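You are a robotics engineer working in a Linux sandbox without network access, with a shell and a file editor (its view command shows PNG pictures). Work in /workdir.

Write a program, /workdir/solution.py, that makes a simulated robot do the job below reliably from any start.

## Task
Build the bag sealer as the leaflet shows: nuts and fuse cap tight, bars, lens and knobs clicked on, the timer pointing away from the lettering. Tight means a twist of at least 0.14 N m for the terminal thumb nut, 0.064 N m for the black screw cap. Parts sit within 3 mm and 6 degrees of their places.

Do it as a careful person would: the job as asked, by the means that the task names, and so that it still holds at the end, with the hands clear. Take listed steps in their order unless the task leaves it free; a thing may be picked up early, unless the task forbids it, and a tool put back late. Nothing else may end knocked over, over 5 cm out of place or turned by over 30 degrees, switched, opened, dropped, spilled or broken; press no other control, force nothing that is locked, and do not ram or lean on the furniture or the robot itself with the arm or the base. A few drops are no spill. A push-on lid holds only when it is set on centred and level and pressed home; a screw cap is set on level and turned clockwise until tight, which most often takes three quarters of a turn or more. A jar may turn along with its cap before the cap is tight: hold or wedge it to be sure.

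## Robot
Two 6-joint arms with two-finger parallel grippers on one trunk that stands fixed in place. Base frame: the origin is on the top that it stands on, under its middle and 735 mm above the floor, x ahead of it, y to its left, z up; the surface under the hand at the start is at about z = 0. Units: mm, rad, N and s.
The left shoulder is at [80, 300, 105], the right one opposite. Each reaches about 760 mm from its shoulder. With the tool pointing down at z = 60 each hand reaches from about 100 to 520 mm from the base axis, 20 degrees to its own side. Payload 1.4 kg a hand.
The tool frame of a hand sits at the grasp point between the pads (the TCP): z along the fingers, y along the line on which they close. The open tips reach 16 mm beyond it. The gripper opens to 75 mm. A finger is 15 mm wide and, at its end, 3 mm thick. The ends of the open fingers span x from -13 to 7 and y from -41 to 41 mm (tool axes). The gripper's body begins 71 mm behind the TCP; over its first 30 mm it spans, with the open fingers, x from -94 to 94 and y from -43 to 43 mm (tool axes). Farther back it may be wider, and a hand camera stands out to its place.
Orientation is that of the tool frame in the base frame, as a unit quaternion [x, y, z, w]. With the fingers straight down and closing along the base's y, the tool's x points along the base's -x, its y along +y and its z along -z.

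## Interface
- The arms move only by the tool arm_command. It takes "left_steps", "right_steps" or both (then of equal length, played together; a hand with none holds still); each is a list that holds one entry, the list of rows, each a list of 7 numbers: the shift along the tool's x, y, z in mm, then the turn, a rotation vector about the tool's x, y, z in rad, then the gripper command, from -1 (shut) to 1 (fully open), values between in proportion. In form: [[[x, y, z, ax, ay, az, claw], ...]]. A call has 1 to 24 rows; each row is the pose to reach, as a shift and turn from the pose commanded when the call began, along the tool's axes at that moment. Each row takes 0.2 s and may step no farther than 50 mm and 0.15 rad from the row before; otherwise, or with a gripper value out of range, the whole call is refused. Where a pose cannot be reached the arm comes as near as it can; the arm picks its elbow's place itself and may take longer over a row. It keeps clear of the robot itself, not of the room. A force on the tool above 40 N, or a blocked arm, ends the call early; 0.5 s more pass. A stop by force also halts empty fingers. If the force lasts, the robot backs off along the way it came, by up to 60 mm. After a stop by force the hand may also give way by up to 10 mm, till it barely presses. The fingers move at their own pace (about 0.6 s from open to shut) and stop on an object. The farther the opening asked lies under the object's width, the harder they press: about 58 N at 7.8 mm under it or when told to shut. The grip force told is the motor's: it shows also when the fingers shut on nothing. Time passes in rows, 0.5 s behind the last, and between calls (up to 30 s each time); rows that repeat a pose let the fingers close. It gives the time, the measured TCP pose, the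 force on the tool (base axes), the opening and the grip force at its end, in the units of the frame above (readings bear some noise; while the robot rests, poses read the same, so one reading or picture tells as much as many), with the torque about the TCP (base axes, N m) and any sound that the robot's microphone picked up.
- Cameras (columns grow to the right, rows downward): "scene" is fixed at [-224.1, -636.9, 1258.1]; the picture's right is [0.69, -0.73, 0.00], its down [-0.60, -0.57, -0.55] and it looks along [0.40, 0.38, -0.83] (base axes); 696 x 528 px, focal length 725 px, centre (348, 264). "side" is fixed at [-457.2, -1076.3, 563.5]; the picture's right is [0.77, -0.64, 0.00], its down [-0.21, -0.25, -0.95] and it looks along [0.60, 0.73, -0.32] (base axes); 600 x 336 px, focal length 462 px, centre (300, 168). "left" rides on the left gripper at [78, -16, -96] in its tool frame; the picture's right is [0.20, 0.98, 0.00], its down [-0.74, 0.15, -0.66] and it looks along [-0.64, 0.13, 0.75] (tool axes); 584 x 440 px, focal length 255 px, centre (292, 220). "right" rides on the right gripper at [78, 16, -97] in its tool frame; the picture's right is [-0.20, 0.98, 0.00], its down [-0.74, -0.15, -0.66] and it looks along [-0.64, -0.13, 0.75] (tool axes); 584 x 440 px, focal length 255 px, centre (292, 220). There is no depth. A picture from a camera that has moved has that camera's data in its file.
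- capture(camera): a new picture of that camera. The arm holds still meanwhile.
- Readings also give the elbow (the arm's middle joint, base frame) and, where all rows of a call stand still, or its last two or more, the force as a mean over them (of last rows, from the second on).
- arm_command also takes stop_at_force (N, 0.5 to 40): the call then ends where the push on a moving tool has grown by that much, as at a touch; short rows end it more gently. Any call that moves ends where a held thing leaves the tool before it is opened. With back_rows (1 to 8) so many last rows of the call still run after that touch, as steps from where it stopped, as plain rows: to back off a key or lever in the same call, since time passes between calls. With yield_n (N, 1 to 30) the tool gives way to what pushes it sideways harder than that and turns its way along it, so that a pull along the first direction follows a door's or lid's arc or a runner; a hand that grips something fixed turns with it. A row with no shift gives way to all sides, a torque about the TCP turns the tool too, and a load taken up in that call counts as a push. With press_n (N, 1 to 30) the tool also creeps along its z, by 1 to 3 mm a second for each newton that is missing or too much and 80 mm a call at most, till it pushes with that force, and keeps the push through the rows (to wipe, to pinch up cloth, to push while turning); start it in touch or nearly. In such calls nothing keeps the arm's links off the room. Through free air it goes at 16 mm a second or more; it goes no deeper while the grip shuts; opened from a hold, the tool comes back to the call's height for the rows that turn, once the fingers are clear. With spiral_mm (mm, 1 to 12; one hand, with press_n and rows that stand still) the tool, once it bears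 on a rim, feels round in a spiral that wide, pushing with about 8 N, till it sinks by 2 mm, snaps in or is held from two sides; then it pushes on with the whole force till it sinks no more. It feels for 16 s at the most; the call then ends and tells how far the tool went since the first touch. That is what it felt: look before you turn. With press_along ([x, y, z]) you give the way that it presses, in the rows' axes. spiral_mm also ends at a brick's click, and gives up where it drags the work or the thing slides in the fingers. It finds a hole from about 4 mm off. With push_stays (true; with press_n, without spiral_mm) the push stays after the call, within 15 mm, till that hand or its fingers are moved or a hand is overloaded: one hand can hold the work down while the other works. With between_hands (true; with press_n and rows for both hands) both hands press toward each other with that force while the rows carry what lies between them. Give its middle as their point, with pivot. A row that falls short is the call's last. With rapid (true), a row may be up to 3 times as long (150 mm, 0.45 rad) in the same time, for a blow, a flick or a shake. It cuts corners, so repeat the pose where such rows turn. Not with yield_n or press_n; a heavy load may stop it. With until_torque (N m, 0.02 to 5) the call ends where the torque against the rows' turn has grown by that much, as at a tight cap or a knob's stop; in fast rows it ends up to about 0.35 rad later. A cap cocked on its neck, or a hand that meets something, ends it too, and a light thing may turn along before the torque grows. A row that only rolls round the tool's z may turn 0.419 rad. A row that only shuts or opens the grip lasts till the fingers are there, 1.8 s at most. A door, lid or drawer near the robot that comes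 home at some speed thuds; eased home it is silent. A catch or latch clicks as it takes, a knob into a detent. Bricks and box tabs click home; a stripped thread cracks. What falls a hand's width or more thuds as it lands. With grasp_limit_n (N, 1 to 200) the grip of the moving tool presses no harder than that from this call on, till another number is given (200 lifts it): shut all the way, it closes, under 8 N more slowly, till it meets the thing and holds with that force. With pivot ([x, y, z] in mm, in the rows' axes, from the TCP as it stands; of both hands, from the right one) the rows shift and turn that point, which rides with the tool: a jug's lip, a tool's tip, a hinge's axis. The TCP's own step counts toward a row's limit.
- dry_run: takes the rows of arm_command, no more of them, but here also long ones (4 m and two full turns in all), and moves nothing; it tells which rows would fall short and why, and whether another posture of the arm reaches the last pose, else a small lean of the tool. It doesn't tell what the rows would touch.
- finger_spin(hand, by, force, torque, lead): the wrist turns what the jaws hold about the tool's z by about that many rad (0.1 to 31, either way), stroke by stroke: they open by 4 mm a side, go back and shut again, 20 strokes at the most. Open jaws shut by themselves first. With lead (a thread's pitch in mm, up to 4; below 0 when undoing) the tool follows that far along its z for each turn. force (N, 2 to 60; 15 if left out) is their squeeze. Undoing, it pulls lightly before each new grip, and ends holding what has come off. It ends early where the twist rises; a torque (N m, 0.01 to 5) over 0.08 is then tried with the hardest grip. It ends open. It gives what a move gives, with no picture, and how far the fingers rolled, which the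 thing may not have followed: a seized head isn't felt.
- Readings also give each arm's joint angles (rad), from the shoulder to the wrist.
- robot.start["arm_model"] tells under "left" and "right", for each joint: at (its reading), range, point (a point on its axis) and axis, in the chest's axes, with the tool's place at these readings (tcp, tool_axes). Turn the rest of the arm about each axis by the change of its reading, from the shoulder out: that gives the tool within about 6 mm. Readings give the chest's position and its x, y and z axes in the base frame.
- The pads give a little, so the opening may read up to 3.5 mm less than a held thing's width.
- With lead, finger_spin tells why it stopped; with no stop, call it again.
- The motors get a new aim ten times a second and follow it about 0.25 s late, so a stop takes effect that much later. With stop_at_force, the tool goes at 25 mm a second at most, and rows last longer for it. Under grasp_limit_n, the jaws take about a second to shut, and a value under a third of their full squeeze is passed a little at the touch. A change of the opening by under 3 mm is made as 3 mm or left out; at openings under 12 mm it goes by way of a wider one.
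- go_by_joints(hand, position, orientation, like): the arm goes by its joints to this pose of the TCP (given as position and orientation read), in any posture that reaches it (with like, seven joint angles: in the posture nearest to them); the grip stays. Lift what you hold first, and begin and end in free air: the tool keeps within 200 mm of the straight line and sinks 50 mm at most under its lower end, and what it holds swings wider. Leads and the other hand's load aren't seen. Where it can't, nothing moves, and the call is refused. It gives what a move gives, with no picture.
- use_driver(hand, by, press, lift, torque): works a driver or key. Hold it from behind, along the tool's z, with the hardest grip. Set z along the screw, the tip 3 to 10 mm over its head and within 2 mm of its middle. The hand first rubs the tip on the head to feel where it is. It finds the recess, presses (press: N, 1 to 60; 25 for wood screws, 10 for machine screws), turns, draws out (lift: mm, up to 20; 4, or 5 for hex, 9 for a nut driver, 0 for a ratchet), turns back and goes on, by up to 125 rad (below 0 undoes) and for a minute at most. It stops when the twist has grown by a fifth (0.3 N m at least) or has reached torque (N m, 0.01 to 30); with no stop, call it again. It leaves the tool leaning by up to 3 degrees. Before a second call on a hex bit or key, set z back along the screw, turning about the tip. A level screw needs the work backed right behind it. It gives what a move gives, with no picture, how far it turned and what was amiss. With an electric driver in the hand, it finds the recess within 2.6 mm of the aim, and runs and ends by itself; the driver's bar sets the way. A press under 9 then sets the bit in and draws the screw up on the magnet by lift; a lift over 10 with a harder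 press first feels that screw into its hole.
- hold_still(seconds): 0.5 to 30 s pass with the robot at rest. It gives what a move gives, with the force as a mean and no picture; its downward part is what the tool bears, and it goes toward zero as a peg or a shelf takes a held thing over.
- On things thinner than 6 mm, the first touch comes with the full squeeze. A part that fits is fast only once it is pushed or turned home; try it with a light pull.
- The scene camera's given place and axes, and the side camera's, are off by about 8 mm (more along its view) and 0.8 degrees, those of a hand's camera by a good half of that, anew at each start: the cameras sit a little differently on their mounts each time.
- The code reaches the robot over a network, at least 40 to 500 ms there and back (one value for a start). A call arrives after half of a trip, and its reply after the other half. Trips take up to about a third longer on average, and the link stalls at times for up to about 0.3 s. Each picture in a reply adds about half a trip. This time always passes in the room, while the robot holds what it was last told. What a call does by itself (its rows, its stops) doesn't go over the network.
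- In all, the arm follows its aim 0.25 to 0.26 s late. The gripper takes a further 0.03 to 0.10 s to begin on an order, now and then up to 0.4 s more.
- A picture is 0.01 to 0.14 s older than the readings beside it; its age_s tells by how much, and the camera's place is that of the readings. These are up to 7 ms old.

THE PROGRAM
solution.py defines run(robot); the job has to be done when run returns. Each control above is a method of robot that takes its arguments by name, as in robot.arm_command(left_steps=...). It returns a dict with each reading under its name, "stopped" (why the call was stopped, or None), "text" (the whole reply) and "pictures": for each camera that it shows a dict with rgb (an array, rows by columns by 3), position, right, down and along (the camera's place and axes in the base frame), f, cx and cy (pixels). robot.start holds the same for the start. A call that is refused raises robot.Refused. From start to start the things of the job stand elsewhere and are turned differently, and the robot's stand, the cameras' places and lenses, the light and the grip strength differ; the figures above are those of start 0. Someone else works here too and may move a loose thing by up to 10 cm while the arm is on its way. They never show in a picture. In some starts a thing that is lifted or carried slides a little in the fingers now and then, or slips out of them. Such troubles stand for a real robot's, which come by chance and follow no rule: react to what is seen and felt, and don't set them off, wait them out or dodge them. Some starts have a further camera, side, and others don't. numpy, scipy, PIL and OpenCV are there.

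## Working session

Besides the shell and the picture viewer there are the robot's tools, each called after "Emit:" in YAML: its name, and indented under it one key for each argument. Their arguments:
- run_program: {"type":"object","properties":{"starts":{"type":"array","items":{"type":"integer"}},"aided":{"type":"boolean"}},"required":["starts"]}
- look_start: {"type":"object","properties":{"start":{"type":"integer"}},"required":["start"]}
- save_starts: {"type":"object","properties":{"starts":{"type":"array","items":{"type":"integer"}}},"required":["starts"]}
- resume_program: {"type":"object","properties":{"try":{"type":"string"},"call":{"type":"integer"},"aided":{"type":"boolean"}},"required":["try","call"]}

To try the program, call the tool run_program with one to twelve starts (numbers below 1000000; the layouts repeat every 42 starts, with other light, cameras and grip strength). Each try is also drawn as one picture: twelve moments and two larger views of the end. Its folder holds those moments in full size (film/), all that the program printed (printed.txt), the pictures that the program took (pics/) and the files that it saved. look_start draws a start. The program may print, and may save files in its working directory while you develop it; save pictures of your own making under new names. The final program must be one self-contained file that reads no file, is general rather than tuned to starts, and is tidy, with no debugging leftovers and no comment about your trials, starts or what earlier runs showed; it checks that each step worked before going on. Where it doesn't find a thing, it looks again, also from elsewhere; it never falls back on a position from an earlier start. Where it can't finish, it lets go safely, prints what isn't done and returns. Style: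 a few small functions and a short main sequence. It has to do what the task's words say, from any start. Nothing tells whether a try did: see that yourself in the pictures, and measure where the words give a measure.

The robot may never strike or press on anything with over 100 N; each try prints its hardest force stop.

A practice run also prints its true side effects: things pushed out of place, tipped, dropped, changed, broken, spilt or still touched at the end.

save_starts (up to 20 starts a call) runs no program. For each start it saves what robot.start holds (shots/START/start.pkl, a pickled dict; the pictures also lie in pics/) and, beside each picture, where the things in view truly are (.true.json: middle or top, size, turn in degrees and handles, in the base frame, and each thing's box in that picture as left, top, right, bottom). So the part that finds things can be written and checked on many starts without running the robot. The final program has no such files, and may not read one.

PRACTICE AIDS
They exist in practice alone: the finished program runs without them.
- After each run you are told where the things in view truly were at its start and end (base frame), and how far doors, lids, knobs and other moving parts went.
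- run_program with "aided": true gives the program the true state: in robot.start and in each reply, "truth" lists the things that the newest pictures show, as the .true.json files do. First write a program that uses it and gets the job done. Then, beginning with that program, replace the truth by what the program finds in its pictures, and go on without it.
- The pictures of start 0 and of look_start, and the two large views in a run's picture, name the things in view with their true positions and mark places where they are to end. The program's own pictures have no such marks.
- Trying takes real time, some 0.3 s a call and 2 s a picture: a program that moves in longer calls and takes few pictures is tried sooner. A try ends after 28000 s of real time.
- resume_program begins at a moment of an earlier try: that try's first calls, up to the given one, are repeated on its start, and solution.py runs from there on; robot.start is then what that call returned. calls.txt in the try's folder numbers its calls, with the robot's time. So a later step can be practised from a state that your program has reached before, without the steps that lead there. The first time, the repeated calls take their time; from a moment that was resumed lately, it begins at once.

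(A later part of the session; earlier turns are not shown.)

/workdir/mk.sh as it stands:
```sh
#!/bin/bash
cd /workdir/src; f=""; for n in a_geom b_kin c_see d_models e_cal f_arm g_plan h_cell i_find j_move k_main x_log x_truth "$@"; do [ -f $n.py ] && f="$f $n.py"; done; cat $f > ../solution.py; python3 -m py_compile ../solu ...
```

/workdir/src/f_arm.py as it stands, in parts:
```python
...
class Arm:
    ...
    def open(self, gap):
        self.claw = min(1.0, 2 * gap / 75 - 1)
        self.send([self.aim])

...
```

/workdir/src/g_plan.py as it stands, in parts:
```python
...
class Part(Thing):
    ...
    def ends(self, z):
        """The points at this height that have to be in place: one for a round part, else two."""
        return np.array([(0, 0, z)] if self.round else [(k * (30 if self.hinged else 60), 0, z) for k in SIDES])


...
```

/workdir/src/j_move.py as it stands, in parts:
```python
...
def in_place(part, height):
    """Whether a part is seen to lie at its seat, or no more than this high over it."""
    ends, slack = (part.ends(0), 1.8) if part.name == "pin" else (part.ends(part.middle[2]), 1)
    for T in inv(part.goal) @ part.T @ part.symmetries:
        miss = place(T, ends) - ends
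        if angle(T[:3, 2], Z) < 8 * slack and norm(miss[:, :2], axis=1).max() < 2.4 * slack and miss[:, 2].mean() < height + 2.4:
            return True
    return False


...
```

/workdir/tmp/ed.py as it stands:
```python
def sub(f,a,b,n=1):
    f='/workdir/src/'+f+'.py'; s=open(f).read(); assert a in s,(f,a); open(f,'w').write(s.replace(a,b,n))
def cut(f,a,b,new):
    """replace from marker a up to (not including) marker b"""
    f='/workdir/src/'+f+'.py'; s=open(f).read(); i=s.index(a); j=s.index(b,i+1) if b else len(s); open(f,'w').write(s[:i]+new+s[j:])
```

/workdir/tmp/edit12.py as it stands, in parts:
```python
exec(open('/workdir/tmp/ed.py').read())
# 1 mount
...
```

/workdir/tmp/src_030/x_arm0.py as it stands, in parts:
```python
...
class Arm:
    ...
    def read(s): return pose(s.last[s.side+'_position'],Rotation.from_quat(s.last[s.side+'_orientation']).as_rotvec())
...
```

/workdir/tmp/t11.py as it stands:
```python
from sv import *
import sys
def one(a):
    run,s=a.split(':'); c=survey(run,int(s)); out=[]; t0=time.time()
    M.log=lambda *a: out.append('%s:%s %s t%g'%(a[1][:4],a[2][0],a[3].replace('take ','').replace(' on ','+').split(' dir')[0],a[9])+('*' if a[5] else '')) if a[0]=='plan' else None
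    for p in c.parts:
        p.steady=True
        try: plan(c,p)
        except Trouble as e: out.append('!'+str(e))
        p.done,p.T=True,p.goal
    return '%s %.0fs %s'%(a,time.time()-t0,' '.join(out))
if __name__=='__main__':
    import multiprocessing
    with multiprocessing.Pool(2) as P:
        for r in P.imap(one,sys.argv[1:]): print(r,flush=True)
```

```bash
cd /workdir; for f in runs/030_start*/log.txt runs/028_start*/log.txt; do awk -v f=$f '/== lever/{on=1} /== knob/{on=0} on&&/over bed|bedded|inspect|TROUBLE|== pin|push 10/{sub(/F .*/,""); printf "%s |", $0} END{print " <" f}' $f | sed 's/  */ /g; s/tilt//g; s/yaw//g' | cut -c1-700; done | grep bed
```

```text
 over bed [ 1.1 -0.1 6.4]  1.2  0.1 | bedded [1.4 0.9 1. ]  0.8  -0.8 | inspect 0.69 0.70 [ 0.9 0.7 0.6 -0.1 0.3 -0.4] [ 1.3 1. -0.6 -0.4 -0.7 -0.6] |== pin t 1642.7 cpu 201 | push 10 [-0.8 -2.9 -2.8]  2.3 | inspect 0.64 0.74 [-0.3 0. 0.9 0.4 -2.3 0.3] [ 2.5 0.7 4.3 1.1 -3.8 0.9] | push 10 [ 2.6 2.6 -0.6]  3.2 | inspect 0.70 0.74 [-0.7 0.2 0.5 -0.5 -1.3 -0.1] [ 0.9 -0.2 3.1 -1.3 -2.4 0. ] | <runs/030_start12/log.txt
 over bed [ 0.4 -0. 3.7]  0.8  -0.2 | bedded [ 1.6 -0.3 0.6]  0.3  0.1 | inspect 0.41 0.42 [ 1.3 0. 0.1 -0. -0.1 0.2] [ 2.6 0.7 -2.3 -0.5 -0.7 0.1] |== pin t 2219.7 cpu 454 | push 10 [ 0.7 -0.4 -2.7]  2.4 | inspect 0.75 0.74 [ 0.4 0.4 0.1 -0.3 0.6 0.1] [ 2. 0.3 0.3 -0.2 3.9 -0.4] | <runs/030_start13/log.txt
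 over bed [ 1.5 -0.3 7. ]  1.9  -0.6 | bedded [ 1.5 0.2 -0.2]  1.2  -0.1 | inspect 0.63 0.63 [ 1.6 0.3 -1.1 -0.1 -0.6 -0. ] [ 1.6 0.3 -1. -0.1 -0.6 -0. ] |== pin t 2309.8 cpu 575 | push 10 [ 0.5 1.3 -1.4]  0.9 | inspect 0.66 0.73 [-0.6 0.1 0.8 -0.3 -0.8 -0.1] [ 1.3 -0.2 2.6 -1.1 -3. -0.5] | push 10 [ 0.5 -1.7 -0.8]  1.1 | inspect 0.73 0.74 [-0.8 -0. 0.5 0.1 -1.6 0.1] [ 1.1 0.4 2.9 0.5 -2.5 1. ] | <runs/030_start20/log.txt
 over bed [1.4 0. 6.3]  1.2  0.1 | bedded [ 2.8 -0.8 2.5]  0.5  0.7 | inspect 0.56 0.58 [ 1.9 -0.4 2.4 -0.1 1.1 -0.2] [ 2.3 -0.6 1.8 -0. -0.2 0.1] |TROUBLE the fingers did not get round the lever | over bed [-1. 1.3 4.9]  1.0  0.0 | bedded [ 1.6 -0.1 1.5]  0.2  -0.4 | inspect 0.67 0.68 [ 0.3 -0.2 1. -0. 0.3 -0.7] [-0.8 0.5 2.2 -0.2 0.2 -0.7] |== pin t 2342.5 cpu 258 | push 10 [-0.4 0.5 -3.9]  1.0 | inspect 0.71 0.72 [ 0.5 -0.2 0.4 -0.2 0.8 0.1] [ 1. -0.2 0.6 -0.2 0.6 0. ] | <runs/030_start22/log.txt
 over bed [ 0.4 -0.7 4.6]  1.5  -0.2 | bedded [ 0.8 -0.3 2.2]  1.1  0.1 | inspect 0.66 0.66 [ 0.8 -0.3 0.8 0.8 -0. 0.1] [ 0.6 -0.2 1.4 1.7 0. 0.1] |== pin t 1629.3 cpu 164 | push 10 [ 0.6 2.8 -3.9]  0.7 | inspect 0.73 0.73 [ 0.8 0.5 0.2 -1.1 0.4 -0. ] [ 1.3 0.4 0.4 -1.1 1.4 -0.2] | <runs/030_start23/log.txt
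 over bed [1.1 0.4 5.3]  0.6  0.1 | bedded [1.5 0.7 0.2]  0.4  0.3 | inspect 0.64 0.66 [ 0.5 0.1 2.2 -1. 0.9 0.8] [ 1.4 0.8 -1.4 -2.8 0.2 0.7] |== pin t 2338.4 cpu 428 | push 10 [ 0.3 -0.1 -0.3]  1.4 | inspect 0.65 0.73 [-0.5 0.2 0.7 -0.9 -1.3 -0. ] [ 2. -0.4 3.9 -1.9 -2. -0.4] | push 10 [-0.3 0.8 2.3]  0.6 | inspect 0.71 0.75 [-0.4 0.1 0.4 -0.8 -1.8 0.1] [ 0.9 -0.6 4.3 -1.4 -2.1 -0. ] | <runs/030_start24/log.txt
 over bed [0.2 0.5 3.5]  1.2  -0.5 | bedded [ 0.9 -0.1 2.5]  1.4  0.1 | inspect 0.45 0.50 [ 0.9 -0.4 0.2 0.4 0. 0.1] [ 1.6 -0.7 3.1 3.2 0.7 0.1] |== pin t 3774.2 cpu 1817 | push 10 [ 0.5 1.4 -2.7]  0.3 | inspect 0.72 0.73 [ 0.9 0.4 0.4 -0.5 0.5 0.1] [ 1.9 0.3 0.8 -0.6 0.7 0.1] | <runs/030_start25/log.txt
 over bed [1.4 0.5 6.3]  0.7  -0.4 | bedded [0.3 0.5 1.4]  0.7  0.3 | inspect 0.48 0.46 [ 1.5 0.7 0. 0.2 -0.2 0.1] [-0.2 -0.2 3.7 0.6 0.5 0.3] |== pin t 2371.9 cpu 478 |TROUBLE the pin does not go in | over bed [ 0.9 -0.3 4.8]  0.4  0.1 | bedded [-0.6 0.1 1.5]  0.7  0.1 | inspect 0.55 0.54 [-0. -0.1 -0. 0. -0.1 0.3] [-0.2 -0.3 -0.1 -0.4 -0. 0.5] |TROUBLE the pin does not go in | over bed [0.6 0.5 3.9]  0.6  -0.1 | bedded [-1.3 0.5 3.2]  1.2  0.0 | inspect 0.46 0.47 [-0. -0.3 0.9 -0. 0.4 0.1] [-1.1 -0.3 0.8 0.1 0.4 0.1] | push 10 [ 0.2 0.5 -1.9]  1.1 | inspect 0.65 0.75 [-0.9 -0. 0.7 0.3 -1.1 0.1] [ 1. 0.4 2.6 0.2 -3.2 0.7] | <runs/030_start28/log.txt
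 over bed [ 0.6 -0.3 5.4]  1.2  -0.5 | bedded [0.6 0.2 1.2]  0.4  -0.5 | inspect 0.47 0.47 [ 0.2 -0.3 0.4 -0.1 0.2 -0.1] [ 0.3 -0.6 1.4 -0. -0.1 -0.2] |== pin t 1774.1 cpu 250 | push 10 [ 0.9 2.3 -2.1]  1.2 | inspect 0.65 0.74 [-0.4 0. 0.6 -0.6 -1.8 -0.1] [ 2.1 -0.3 3.1 -1.2 -3.7 -1. ] |TROUBLE the left arm was stopped: out of reach | push 10 [ 0.8 -0.4 -2.8]  1.0 | inspect 0.71 0.73 [-0.5 -0.2 0.4 0.8 -1.5 0.2] [ 1.7 0.4 3. 1.7 -2. 1.1] | <runs/030_start29/log.txt
 over bed [-0. -0.1 3.9]  1.8  -0.4 | bedded [0.2 0. 2.2]  0.8  -0.4 | inspect 0.55 0.56 [-0.2 0.1 1.8 -0. 0.8 -0.1] [-0.7 -0.6 4. -0.1 1.3 -0. ] |== pin t 2330.2 cpu 321 | push 10 [-0.5 -0.2 -2.3]  2.9 | inspect 0.59 0.74 [-0.3 0.1 0.8 -0.1 -0.7 0. ] [ 2.2 -0.2 2.6 -0. -4.8 0. ] |TROUBLE the body is not where it was | <runs/028_start11/log.txt
 over bed [ 0.1 -0.1 3.8]  1.2  -0.7 | bedded [ 0.3 -0.2 1.6]  0.4  -0.6 | inspect 0.41 0.43 [ 1.6 1.1 -1. -0.6 -0.5 -1.2] [ 1.9 1.1 -1.8 -1.8 -0.7 -1.3] |== pin t 4010.3 cpu 656 |TROUBLE the fingers did not shut on the pin alone | push 10 [-2.8 -1.8 -1.2]  3.0 | inspect 0.03 0.06 [-0.2 -0. -0.4 0.1 -0.4 -0. ] [-2.1 -2. 4.2 0.2 2.2 -0.8] |TROUBLE the pin is not where it was let go | push 10 [12.6 3.4 -1.7]  3.5 | inspect 0.16 0.19 [ 0.2 -0.8 -0.1 0.7 0.2 -0. ] [10.8 0.1 -1.6 3.9 -4.8 -0.3] |TROUBLE the pin is not where it was let go | push 10 [-2.1 -1.3 2.9]  0.2 | inspect 0.04 0.12 [ 0.2 -0.1 -0. 0.1 0.1 0. ] [-1.9 -2.8 2.6 2.1 -0.1 -0.7] |TROUBLE the pin is not where it was let go |TROUBLE
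 over bed [ 0.8 -0.5 4.6]  1.4  -0.2 | bedded [ 1.1 -0.1 0.4]  0.5  -0.2 | inspect 0.65 0.65 [ 1.3 -0.1 0.1 1.3 -0.2 -0.2] [ 1.2 0. 0.5 2.2 -0.1 -0.2] |== pin t 1963.8 cpu 331 | push 10 [-0.2 -3.4 0.1]  1.5 | inspect 0.65 0.69 [-0.6 0.2 0.7 0. -0.5 -0.1] [ 1.2 -0.1 2.4 -1.1 -2.9 -0.7] | <runs/028_start14/log.txt
 over bed [0.4 0.6 4.6]  0.4  -0.3 | bedded [0.2 0.6 1.6]  0.4  -0.2 | inspect 0.72 0.72 [ 0.9 0.9 0.4 0.2 0.1 -0.4] [ 0.3 0.5 2. 0.6 0.4 -0.3] |== pin t 2256.9 cpu 498 | push 10 [-0.6 0.4 -2. ]  1.9 | inspect 0.68 0.74 [-0.4 0.5 0.9 -0. -1.2 -0.1] [ 1.9 0.7 3.5 -1. -2.2 -0.6] | <runs/028_start15/log.txt
 over bed [0.5 0.2 5. ]  1.5  -0.4 | bedded [0.5 0.5 1.2]  0.4  -0.4 | inspect 0.55 0.55 [-0.2 0.4 1.7 -0.2 0.9 -0.1] [ 0.1 0.7 0.4 -0.3 0.6 -0.2] |== pin t 2815.1 cpu 446 | push 10 [ 0.5 1. -2.8]  0.9 | inspect 0.72 0.72 [ 0.9 0.4 0.3 -0.9 0.6 0. ] [ 1.5 0.3 0.5 -0.7 2.3 0.2] | <runs/028_start17/log.txt
 over bed [0.4 0.5 4.3]  0.6  -0.1 | bedded [-0.4 0.3 2.6]  1.0  0.2 | over bed [1.2 0.4 4.8]  0.9  -0.3 | bedded [0.7 0.5 0.7]  0.9  -0.1 | inspect 0.47 0.43 [ 0.2 -0.3 1.5 0.2 0.7 0.2] [ 1.8 0.2 -1.2 -0.9 -2.2 -0.4] |== pin t 2206.6 cpu 234 |TROUBLE the pin does not go in | push 10 [ 0.3 0.3 -3.9]  3.6 | inspect 0.69 0.69 [ 0.8 0.4 0.4 -0.6 0.5 0. ] [ 1.4 0.4 0.6 -0.7 -2.7 0.6] | <runs/028_start18/log.txt
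 over bed [ 0.4 -0.1 4.3]  1.3  -0.2 | bedded [ 0.2 -0.1 1.8]  0.7  -0.0 | inspect 0.63 0.63 [ 0.2 0. 1.4 0.4 0.6 -0. ] [ 0.1 -0. 1.9 1. 0.7 -0. ] |== pin t 1589.4 cpu 121 | push 10 [-0.8 1.1 -4.1]  3.1 | inspect 0.73 0.74 [ 0.6 0.6 0.3 -0.9 0.1 -0.1] [ 1. 0.6 0.4 -0.7 2.9 -1. ] | <runs/028_start19/log.txt
 over bed [0.9 0.3 7.2]  1.6  -0.3 | bedded [0.6 0.4 2. ]  1.5  -0.1 | inspect 0.71 0.71 [ 0.3 0.4 1.8 0.4 0.7 -0. ] [ 0.2 0.5 2.3 1.1 0.8 -0.1] |== pin t 2014.3 cpu 332 | push 10 [-0.3 0.4 -1.3]  1.8 | inspect 0.72 0.74 [-0.4 0.1 0.5 -0.5 -0.9 0.1] [ 0.8 -0.1 1.8 -1.5 -3.2 0.3] | <runs/028_start21/log.txt
 over bed [ 0.8 -0.1 6.3]  2.5  0.5 | bedded [ 0.9 -1. 2.8]  0.6  0.7 | over bed [0.8 0.7 5.9]  1.6  -0.1 | bedded [0.3 0.2 3.8]  1.2  -0.5 | over bed [ 0.8 -0.7 4.8]  2.0  0.1 | bedded [ 1.3 -1.3 -0.9]  3.3  1.4 | inspect 0.57 0.57 [ 0.2 -0.4 1.8 -0.1 0.8 -0.3] [-1.2 -1.2 -0.5 -0.4 -3.2 0.8] |== pin t 2671.1 cpu 431 |TROUBLE the fingers did not get round the pin |TROUBLE the pin does not go in |TROUBLE the pin does not go in |TROUBLE the pin does not go in |TROUBLE the pin does not go in |TROUBLE the pin does not go in |TROUBLE the pin does not go in |TROUBLE the pin does not go in |TROUBLE the pin does not go in |TROUBLE the pin does not go in |TROUBLE the pin does not go in |TROUBLE the p
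```

```bash
cd /workdir; for s in 12 20 24 29 13 22 23; do echo "--- $s"; awk '/== pin/{on=1} /== knob/{on=0} on&&/plan pin|looked|TRUE|push|relaxed|inspect|TROUBLE/' runs/030_start$s/log.txt | cut -c1-170 | tail -16; done
```

```text
--- 12
plan pin right take 3.7 on 5.2 direct 8.8 spots 162 contact [ 0  0 11] tilt 60.0 inset 11
  looked [-0.3  0.1  1. ] tilt 2.0  F [ 1.7  5.6 -0.3] gap 16.5
  TRUE pin (array([-0.2, -0.7, -1. ]), 15, np.float64(1.0))
  push 10 [-0.8 -2.9 -2.8] tilt 2.3  F [1.1 5.  8.3] gap 16.5
  relaxed [-0.  -0.2 -0.2] tilt 2.0  F [-1.  -6.3  3.1] gap 16.5
  TRUE pin (array([-0.3, -1.7,  0. ]), 18, np.float64(1.0))
  inspect 0.64 0.74 [-0.3  0.   0.9  0.4 -2.3  0.3] [ 2.5  0.7  4.3  1.1 -3.8  0.9]
  TRUE pin (array([-0.3, -1.7,  0. ]), 18, np.float64(1.0))
plan pin left take 4.8 on 4.4 direct 9.1 spots 162 contact [ 0  0 11] tilt 60.0 inset 11
  looked [ 0.2 -0.1  1.9] tilt 2.3  F [0.7 1.  3.6] gap 16.5
  TRUE pin (array([-0.2, -0.7, -1. ]), 19, np.float64(0.0))
  push 10 [ 2.6  2.6 -0.6] tilt 3.2  F [-0.7  0.7  9.3] gap 16.5
  relaxed [2.2 0.9 1.7] tilt 2.7  F [ 0.  -1.9 -0.9] gap 16.5
  TRUE pin (array([-0.3, -1.7,  0. ]), 21, np.float64(0.0))
  inspect 0.70 0.74 [-0.7  0.2  0.5 -0.5 -1.3 -0.1] [ 0.9 -0.2  3.1 -1.3 -2.4  0. ]
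  TRUE pin (array([-0.3, -1.7,  0. ]), 21, np.float64(0.0))
--- 20
plan pin left take 3.7 on 4.7 direct 8.5 spots 148 contact [ 0  0 11] tilt 67.5 inset 13
  looked [ 0.9 -0.   0.6] tilt 1.1  F [ 0.3 -0.1  1.5] gap 16.3
  TRUE pin (array([0.5, 0.2, 0. ]), 2, np.float64(0.0))
  push 10 [ 0.5  1.3 -1.4] tilt 0.9  F [-1.6  1.6  8.8] gap 16.3
  relaxed [ 0.8  0.6 -0.2] tilt 1.1  F [0.3 0.  0.7] gap 16.3
  TRUE pin (array([0.5, 0.2, 0. ]), 3, np.float64(0.0))
  inspect 0.66 0.73 [-0.6  0.1  0.8 -0.3 -0.8 -0.1] [ 1.3 -0.2  2.6 -1.1 -3.  -0.5]
  TRUE pin (array([0.5, 0.2, 0. ]), 3, np.float64(0.0))
plan pin right take 4.4 on 6.4 direct 10.8 spots 148 contact [ 0  0 11] tilt 67.5 inset 11
  looked [0.8 0.3 1.7] tilt 0.9  F [1.7 0.  1. ] gap 16.3
  TRUE pin (array([0.5, 0.2, 0. ]), 15, np.float64(0.0))
  push 10 [ 0.5 -1.7 -0.8] tilt 1.1  F [-0.7 -4.  10.6] gap 16.3
  relaxed [0.4 1.3 2.7] tilt 1.1  F [-0.9 -0.5  0.2] gap 16.3
  TRUE pin (array([0.5, 0.2, 0. ]), 15, np.float64(1.0))
  inspect 0.73 0.74 [-0.8 -0.   0.5  0.1 -1.6  0.1] [ 1.1  0.4  2.9  0.5 -2.5  1. ]
  TRUE pin (array([0.5, 0.2, 0. ]), 15, np.float64(1.0))
--- 24
  relaxed [ 0.7 -0.1  1.2] tilt 1.4  F [-1.6  2.6  1.1] gap 16.3
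  TRUE pin (array([ 0.1, -0.5,  0. ]), 109, np.float64(174.0))
  inspect 0.65 0.73 [-0.5  0.2  0.7 -0.9 -1.3 -0. ] [ 2.  -0.4  3.9 -1.9 -2.  -0.4]
  TRUE pin (array([ 0.1, -0.5,  0. ]), 109, np.float64(174.0))
plan pin left take 2.5 on 2.8 direct 5.3 spots 0 contact [ 0  0 11] tilt -67.5 inset 11
plan pin left take 2.5 on 3.0 direct 5.5 spots 0 contact [ 0  0 11] tilt -60.0 inset 11
plan pin left take 2.9 on 3.5 direct 6.4 spots 0 contact [ 0  0 11] tilt -52.5 inset 11
plan pin left take 3.3 on 4.0 direct 7.3 spots 0 contact [ 0  0 11] tilt -67.5 inset 7
plan pin left take 3.4 on 4.5 direct 7.9 spots 142 contact [ 0  0 11] tilt 45.0 inset 11
  looked [-0.2  0.1  3.3] tilt 0.4  F [1.1 2.1 3.4] gap 16.3
  TRUE pin (array([ 0.2,  0.5, -1. ]), 95, np.float64(178.0))
  push 10 [-0.3  0.8  2.3] tilt 0.6  F [-1.2  2.1  7.2] gap 16.3
  relaxed [-0.2  0.6  3. ] tilt 0.3  F [-1.1  0.2 -0.1] gap 16.3
  TRUE pin (array([-0.8,  0.5,  0. ]), 93, np.float64(144.0))
  inspect 0.71 0.75 [-0.4  0.1  0.4 -0.8 -1.8  0.1] [ 0.9 -0.6  4.3 -1.4 -2.1 -0. ]
  TRUE pin (array([-0.8,  0.5,  0. ]), 93, np.float64(144.0))
--- 29
plan pin right take 2.1 on 15.5 direct 19.6 spots 161 contact [ 0  0 11] tilt 97.5 inset 11
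  TRUE pin (array([534.3, 130.6, -77. ]), 50, np.float64(-78.0))
plan pin right take 2.6 on 8.4 direct 10.9 spots 161 contact [ 0  0 11] tilt -67.5 inset 11
plan pin right take 3.0 on 8.9 direct 11.9 spots 161 contact [ 0  0 11] tilt -60.0 inset 11
plan pin right take 3.2 on 9.5 direct 12.7 spots 161 contact [ 0  0 11] tilt -105.0 inset 11
plan pin right take 3.6 on 11.2 direct 14.8 spots 161 contact [ 0  0 11] tilt -52.5 inset 11
plan pin right take 2.6 on 13.5 direct 16.1 spots 161 contact [ 0  0 11] tilt -67.5 inset 11
plan pin right take 3.0 on 13.8 direct 16.9 spots 161 contact [ 0  0 11] tilt -60.0 inset 11
plan pin right take 6.4 on 11.9 direct 18.3 spots 161 contact [ 0  0 11] tilt 67.5 inset 13
  looked [1.  0.6 2.1] tilt 1.0  F [0.3 1.9 0.9] gap 16.3
  TRUE pin (array([ 0.1, -0.5, -0. ]), 16, np.float64(1.0))
  push 10 [ 0.8 -0.4 -2.8] tilt 1.0  F [-0.  -4.1  8.9] gap 16.3
  relaxed [0.9 0.7 2.5] tilt 1.0  F [ 0.3 -0.5 -0.7] gap 16.3
  TRUE pin (array([-0.1,  0.5, -0. ]), 18, np.float64(-1.0))
  inspect 0.71 0.73 [-0.5 -0.2  0.4  0.8 -1.5  0.2] [ 1.7  0.4  3.   1.7 -2.   1.1]
  TRUE pin (array([-0.1,  0.5, -0. ]), 18, np.float64(-1.0))
--- 13
plan pin right take 1.1 on 2.3 direct 3.4 spots 0 contact [ 0  0 11] tilt -90.0 inset 11
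plan pin right take 0.8 on 3.0 direct 3.7 spots 0 contact [ 0  0 11] tilt -82.5 inset 11
plan pin right take 0.8 on 3.1 direct 3.9 spots 0 contact [ 0  0 11] tilt -75.0 inset 11
plan pin right take 1.1 on 3.3 direct 4.4 spots 0 contact [ 0  0 11] tilt -67.5 inset 11
  looked [ 1.  -0.4 45.7] tilt 0.6  F [1.1 1.6 1. ] gap 16.6
  TRUE pin (array([  0.6, -45.9,   2. ]), 15, np.float64(-1.0))
  looked [0.8 0.3 0.6] tilt 2.1  F [0.8 0.2 0.3] gap 16.6
  TRUE pin (array([-0.3, -0.4, -0. ]), 15, np.float64(0.0))
  push 10 [ 0.7 -0.4 -2.7] tilt 2.4  F [ 1.  -0.   8.6] gap 16.6
  relaxed [ 0.7  0.6 -0.8] tilt 2.2  F [ 0.1 -1.9  0.4] gap 16.6
  TRUE pin (array([-0.3, -0.4, -0. ]), 19, np.float64(0.0))
  inspect 0.75 0.74 [ 0.4  0.4  0.1 -0.3  0.6  0.1] [ 2.   0.3  0.3 -0.2  3.9 -0.4]
  TRUE pin (array([-0.3, -0.4, -0. ]), 19, np.float64(0.0))
--- 22
plan pin right take 2.6 on 5.8 direct 17.2 spots 147 contact [ 0  0 11] tilt 90.0 inset 11
  TRUE pin (array([-112.1, -211.4,  -77. ]), 45, np.float64(102.0))
plan pin right take 1.0 on 1.3 direct 2.3 spots 0 contact [ 0  0 11] tilt -90.0 inset 11
  looked [-0.  -0.2  0.2] tilt 0.2  F [-0.5  1.8  1.7] gap 16.6
  TRUE pin (array([-0.7,  0.4,  0. ]), 46, np.float64(-1.0))
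  push 10 [-0.4  0.5 -3.9] tilt 1.0  F [-1.  -0.3  4.8] gap 16.6
  relaxed [ 0.4 -0.1 -0.3] tilt 0.4  F [ 2.  -3.5 -1.3] gap 16.6
  TRUE pin (array([-0.7,  0.4,  0. ]), 49, np.float64(2.0))
  inspect 0.71 0.72 [ 0.5 -0.2  0.4 -0.2  0.8  0.1] [ 1.  -0.2  0.6 -0.2  0.6  0. ]
  TRUE pin (array([-0.7,  0.4,  0. ]), 49, np.float64(2.0))
--- 23
plan pin right take 1.0 on 4.1 direct 5.0 spots 0 contact [ 0  0 11] tilt -75.0 inset 11
  looked [ 1.3 -0.1  0. ] tilt 0.5  F [ -2.8 -11.9  -1.9] gap 16.5
  TRUE pin (array([-0.9, -0.1, -1. ]), 15, np.float64(0.0))
  push 10 [ 0.6  2.8 -3.9] tilt 0.7  F [-0.7 -0.4  8.2] gap 16.5
  relaxed [ 1.6 -0.5  0.6] tilt 0.6  F [-1.1 -2.5 -1.3] gap 16.5
  TRUE pin (array([ 0.1, -0.2, -0. ]), 19, np.float64(1.0))
  inspect 0.73 0.73 [ 0.8  0.5  0.2 -1.1  0.4 -0. ] [ 1.3  0.4  0.4 -1.1  1.4 -0.2]
  TRUE pin (array([ 0.1, -0.2, -0. ]), 19, np.float64(1.0))
```

```bash
cd /workdir; cat > tmp/edit14.py <<'EOF'
exec(open('/workdir/tmp/ed.py').read())
sub('j_move','(part.ends(0), 1.8)','(part.ends(0), 2.3)')
sub('j_move','miss[:, 2].mean() < height + 2.4:','miss[:, 2].mean() < height + 2.4 * slack:')
EOF
python3 tmp/edit14.py; cd tmp; export OMP_NUM_THREADS=1; timeout 570 python3 t11.py 030:{12,13,16,20,22,25,26,27,28,29} 025:{6,7,9}
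```

```text
030:12 65s insu:l 0.5+0.7 t-7.5 stri:l 0.5+0.8 t-7.5 nut:l 0.5+0.7 t-7.5 nut:l 2.9+3.4 t-52.5 cove:l 0.3+0.7 t-7.5 bar:r 0.6+2.6 t-7.5 bar:r 0.6+2.2 t-7.5 spri:l 0.4+0.4 t-7.5 fuse:l 0.8+0.8 t-15 time:l 3.2+0.8 t-15 lens:r 0.7+0.8 t-15 cap:r 0.5+10.3 t90* leve:l 1.0+0.9 t0 pin:r 3.7+5.2 t60* knob:r 1.1+1.3 t-30
030:13 45s insu:l 0.7+0.9 t-15 stri:l 0.8+1.4 t-15 nut:l 0.6+1.0 t-22.5 nut:l 1.0+1.2 t-22.5 cove:l 0.9+1.0 t-15 bar:r 0.8+2.1 t-7.5 bar:r 0.7+2.0 t-7.5 spri:l 8.1+1.0 t22.5 fuse:r 0.7+1.0 t-15 time:r 2.0+1.8 t-15 lens:r 0.5+0.8 t-7.5 cap:r 0.7+14.9 t-90* leve:l 1.0+1.6 t-15 pin:r 1.0+2.3 t-90 knob:r 1.1+1.5 t-30
030:16 23s insu:l 0.5+1.0 t-7.5 stri:l 0.5+1.3 t-7.5 nut:l 0.5+0.9 t-7.5 nut:l 1.1+1.1 t-22.5 cove:l 0.3+1.1 t-7.5 bar:r 0.7+2.5 t-7.5 bar:r 0.6+2.2 t-7.5 spri:l 28.2+2.5 t22.5 fuse:r 0.7+1.2 t-15 time:r 2.5+1.6 t-22.5 lens:r 0.6+0.8 t-15 cap:r 0.4+0.9 t-15 leve:l 0.7+1.3 t-7.5 pin:r 2.7+4.1 t60* knob:r 1.1+1.4 t-30
030:20 66s insu:l 0.7+1.1 t-15 stri:l 0.7+1.7 t-15 nut:l 0.7+0.8 t-15 nut:l 4.5+1.7 t-30 cove:l 0.8+1.2 t-15 bar:r 0.7+2.0 t-7.5 bar:r 0.6+1.9 t-7.5 spri:l 0.4+0.5 t-15 fuse:r 0.3+0.6 t7.5 time:r 0.5+0.8 t-7.5 lens:r 0.5+0.6 t-7.5 cap:r 0.5+15.0 t-90* leve:l 1.0+1.0 t-7.5 pin:r 3.3+8.2 t-97.5* knob:r 0.6+1.4 t-22.5
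030:22 62s insu:l 0.5+0.8 t-7.5 stri:l 0.6+0.9 t-7.5 nut:l 0.7+0.9 t-15 nut:l 0.5+0.8 t-7.5 cove:l 0.3+0.9 t0 bar:r 0.6+2.0 t-7.5 bar:r 0.6+2.1 t-7.5 spri:r 0.6+0.4 t-15 fuse:r 0.2+0.6 t0 time:r 0.5+0.6 t-7.5 lens:r 2.0+0.7 t-7.5 cap:r 0.5+10.5 t90* leve:l 2.0+5.8 t7.5* pin:r 3.2+7.0 t90* knob:r 0.3+1.4 t-15
030:25 46s insu:l 0.5+0.9 t-7.5 stri:l 0.6+1.1 t-7.5 nut:l 0.5+0.8 t-7.5 nut:l 0.6+2.3 t37.5 cove:l 0.4+1.0 t-7.5 bar:r 0.6+2.0 t-7.5 bar:r 3.3+27.0 t-97.5* spri:l 1.1+0.7 t7.5 fuse:r 0.6+1.0 t-15 time:r 0.9+1.2 t-22.5 lens:r 2.0+0.8 t-7.5 cap:r 2.6+5.0 t60* leve:l 0.8+1.4 t7.5 pin:r 1.0+3.1 t-75 knob:r 1.1+1.2 t-30
030:26 41s insu:l 0.8+1.0 t-15 stri:l 0.8+1.5 t-15 nut:l 2.1+1.8 t30 nut:l 1.0+1.5 t-22.5 cove:l 0.8+1.1 t-15 bar:r 1.1+2.2 t-7.5 bar:r 0.8+2.1 t-7.5 spri:l 0.2+0.6 t-7.5 fuse:r 0.3+1.3 t7.5 time:r 0.7+0.9 t-15 lens:r 0.5+0.8 t-7.5 cap:r 1.5+8.7 t60* leve:l 1.1+1.3 t-15 pin:r 2.4+2.3 t-82.5 knob:r 1.1+1.8 t-30
030:27 77s insu:l 0.5+0.7 t-7.5 stri:l 0.6+0.8 t-7.5 nut:l 0.5+0.8 t-7.5 nut:l 0.5+0.9 t-7.5 cove:l 0.5+0.5 t0 bar:r 2.3+5.1 t-22.5* bar:r 0.3+7.1 t-7.5* spri:l 0.6+0.7 t7.5 fuse:l 0.7+0.7 t7.5 time:r 0.6+0.8 t-15 lens:r 0.7+2.9 t-15 cap:r 0.2+12.6 t90* leve:l 1.0+5.4 t0* pin:r 0.6+6.9 t97.5* knob:r 0.2+7.3 t-7.5*
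030:28 69s insu:l 0.7+1.4 t-15 stri:l 0.8+2.3 t-15 nut:l 0.7+0.9 t-15 nut:l 4.1+4.2 t37.5* cove:l 1.3+1.2 t-22.5 bar:r 0.9+2.0 t-7.5 bar:r 0.7+2.0 t-7.5 spri:l 0.5+0.6 t-15 fuse:r 0.7+0.9 t-15 time:r 0.6+0.9 t-15 lens:r 0.6+0.7 t-7.5 cap:r 2.0+8.0 t52.5* leve:l 0.9+1.7 t-15 pin:r 2.2+3.7 t67.5 knob:r 1.1+1.8 t-30
030:29 79s insu:l 0.5+0.7 t-7.5 stri:l 0.5+0.8 t-7.5 nut:l 0.5+0.7 t-7.5 nut:l 2.1+1.4 t-30 cove:l 0.2+0.6 t0 bar:r 0.9+2.3 t-7.5 bar:r 0.7+2.1 t-7.5 spri:l 0.3+0.3 t-7.5 fuse:r 1.0+1.1 t-22.5 time:r 1.0+1.7 t-22.5 lens:r 0.7+0.8 t-15 cap:r 0.2+10.9 t-90* leve:l 0.3+0.7 t0 pin:r 0.5+9.1 t82.5* knob:r 1.1+1.3 t-30
025:6 7s insu:l 0.8+0.9 t-15 stri:l 0.8+1.4 t-15 nut:l 0.8+0.9 t-15 nut:l 1.0+1.2 t-22.5 cove:l 0.7+1.6 t-7.5 bar:r 0.6+2.4 t-7.5 bar:r 0.7+2.1 t-7.5 spri:l 0.5+0.6 t-15 fuse:r 0.7+1.1 t-15 time:r 1.0+1.3 t-22.5 lens:r 0.8+0.8 t-15 cap:r 0.4+0.8 t-15 leve:l 0.8+1.8 t-15 pin:r 2.8+2.9 t-82.5 knob:r 1.1+1.4 t-30
025:7 67s insu:l 0.5+0.8 t-7.5 stri:l 0.6+1.0 t-7.5 nut:l 2.4+2.7 t-45 nut:l 2.5+1.2 t-22.5 cove:l 0.5+0.7 t0 bar:r 2.3+5.1 t-22.5* bar:r 0.3+7.4 t0* spri:l 0.3+0.5 t-7.5 fuse:r 0.7+1.3 t-15 time:r 0.7+1.2 t-15 lens:r 0.7+2.2 t-15 cap:r 4.0+13.2 t-82.5* leve:l 2.1+5.8 t7.5* pin:r 0.5+1.8 t-97.5 knob:r 0.3+8.2 t-7.5*
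025:9 22s insu:l 0.5+0.7 t-7.5 stri:l 0.6+0.9 t-7.5 nut:l 1.0+1.0 t15 nut:l 0.7+1.0 t-15 cove:l 0.3+0.8 t-7.5 bar:r 0.7+2.1 t-7.5 bar:r 0.6+2.0 t-7.5 spri:l 0.3+0.5 t-7.5 fuse:r 0.7+1.0 t-15 time:r 1.0+1.2 t-22.5 lens:r 0.6+19.7 t-82.5* cap:r 2.0+3.7 t52.5 leve:l 0.3+1.0 t0 pin:r 5.5+3.8 t-82.5 knob:r 0.6+1.6 t-22.5
```

```bash
cd /workdir; ./mk.sh; cp -r src tmp/src_034; cat ov.sh
```

```text
#!/bin/bash
# overview of a run: time per part and troubles
r=$1; shift
for d in $(ls -d runs/${r}_start* | sort -V); do s=${d##*start}; if [ $# -gt 0 ] && ! [[ " $* " == *" $s "* ]]; then continue; fi
echo "#$s: $(grep -E '^==|TROUBLE|^end|NOT FOUND|SLID|^  lined|^plan' $d/log.txt | awk '/^==/{printf " |%s@%d",$2,$4; next} /^end/{printf " |END@%d cpu%d",$3,$5; next} /TROUBLE/{$1=""; gsub(/ the /," "); printf " !%s!",substr($0,1,44); next} /NOT FOUND/{printf " ?%s",$2; next} /SLID/{printf "~"; next} /lined/{printf "."; next} /^plan/{printf " %s",substr($3,1,1)}')"; done
```

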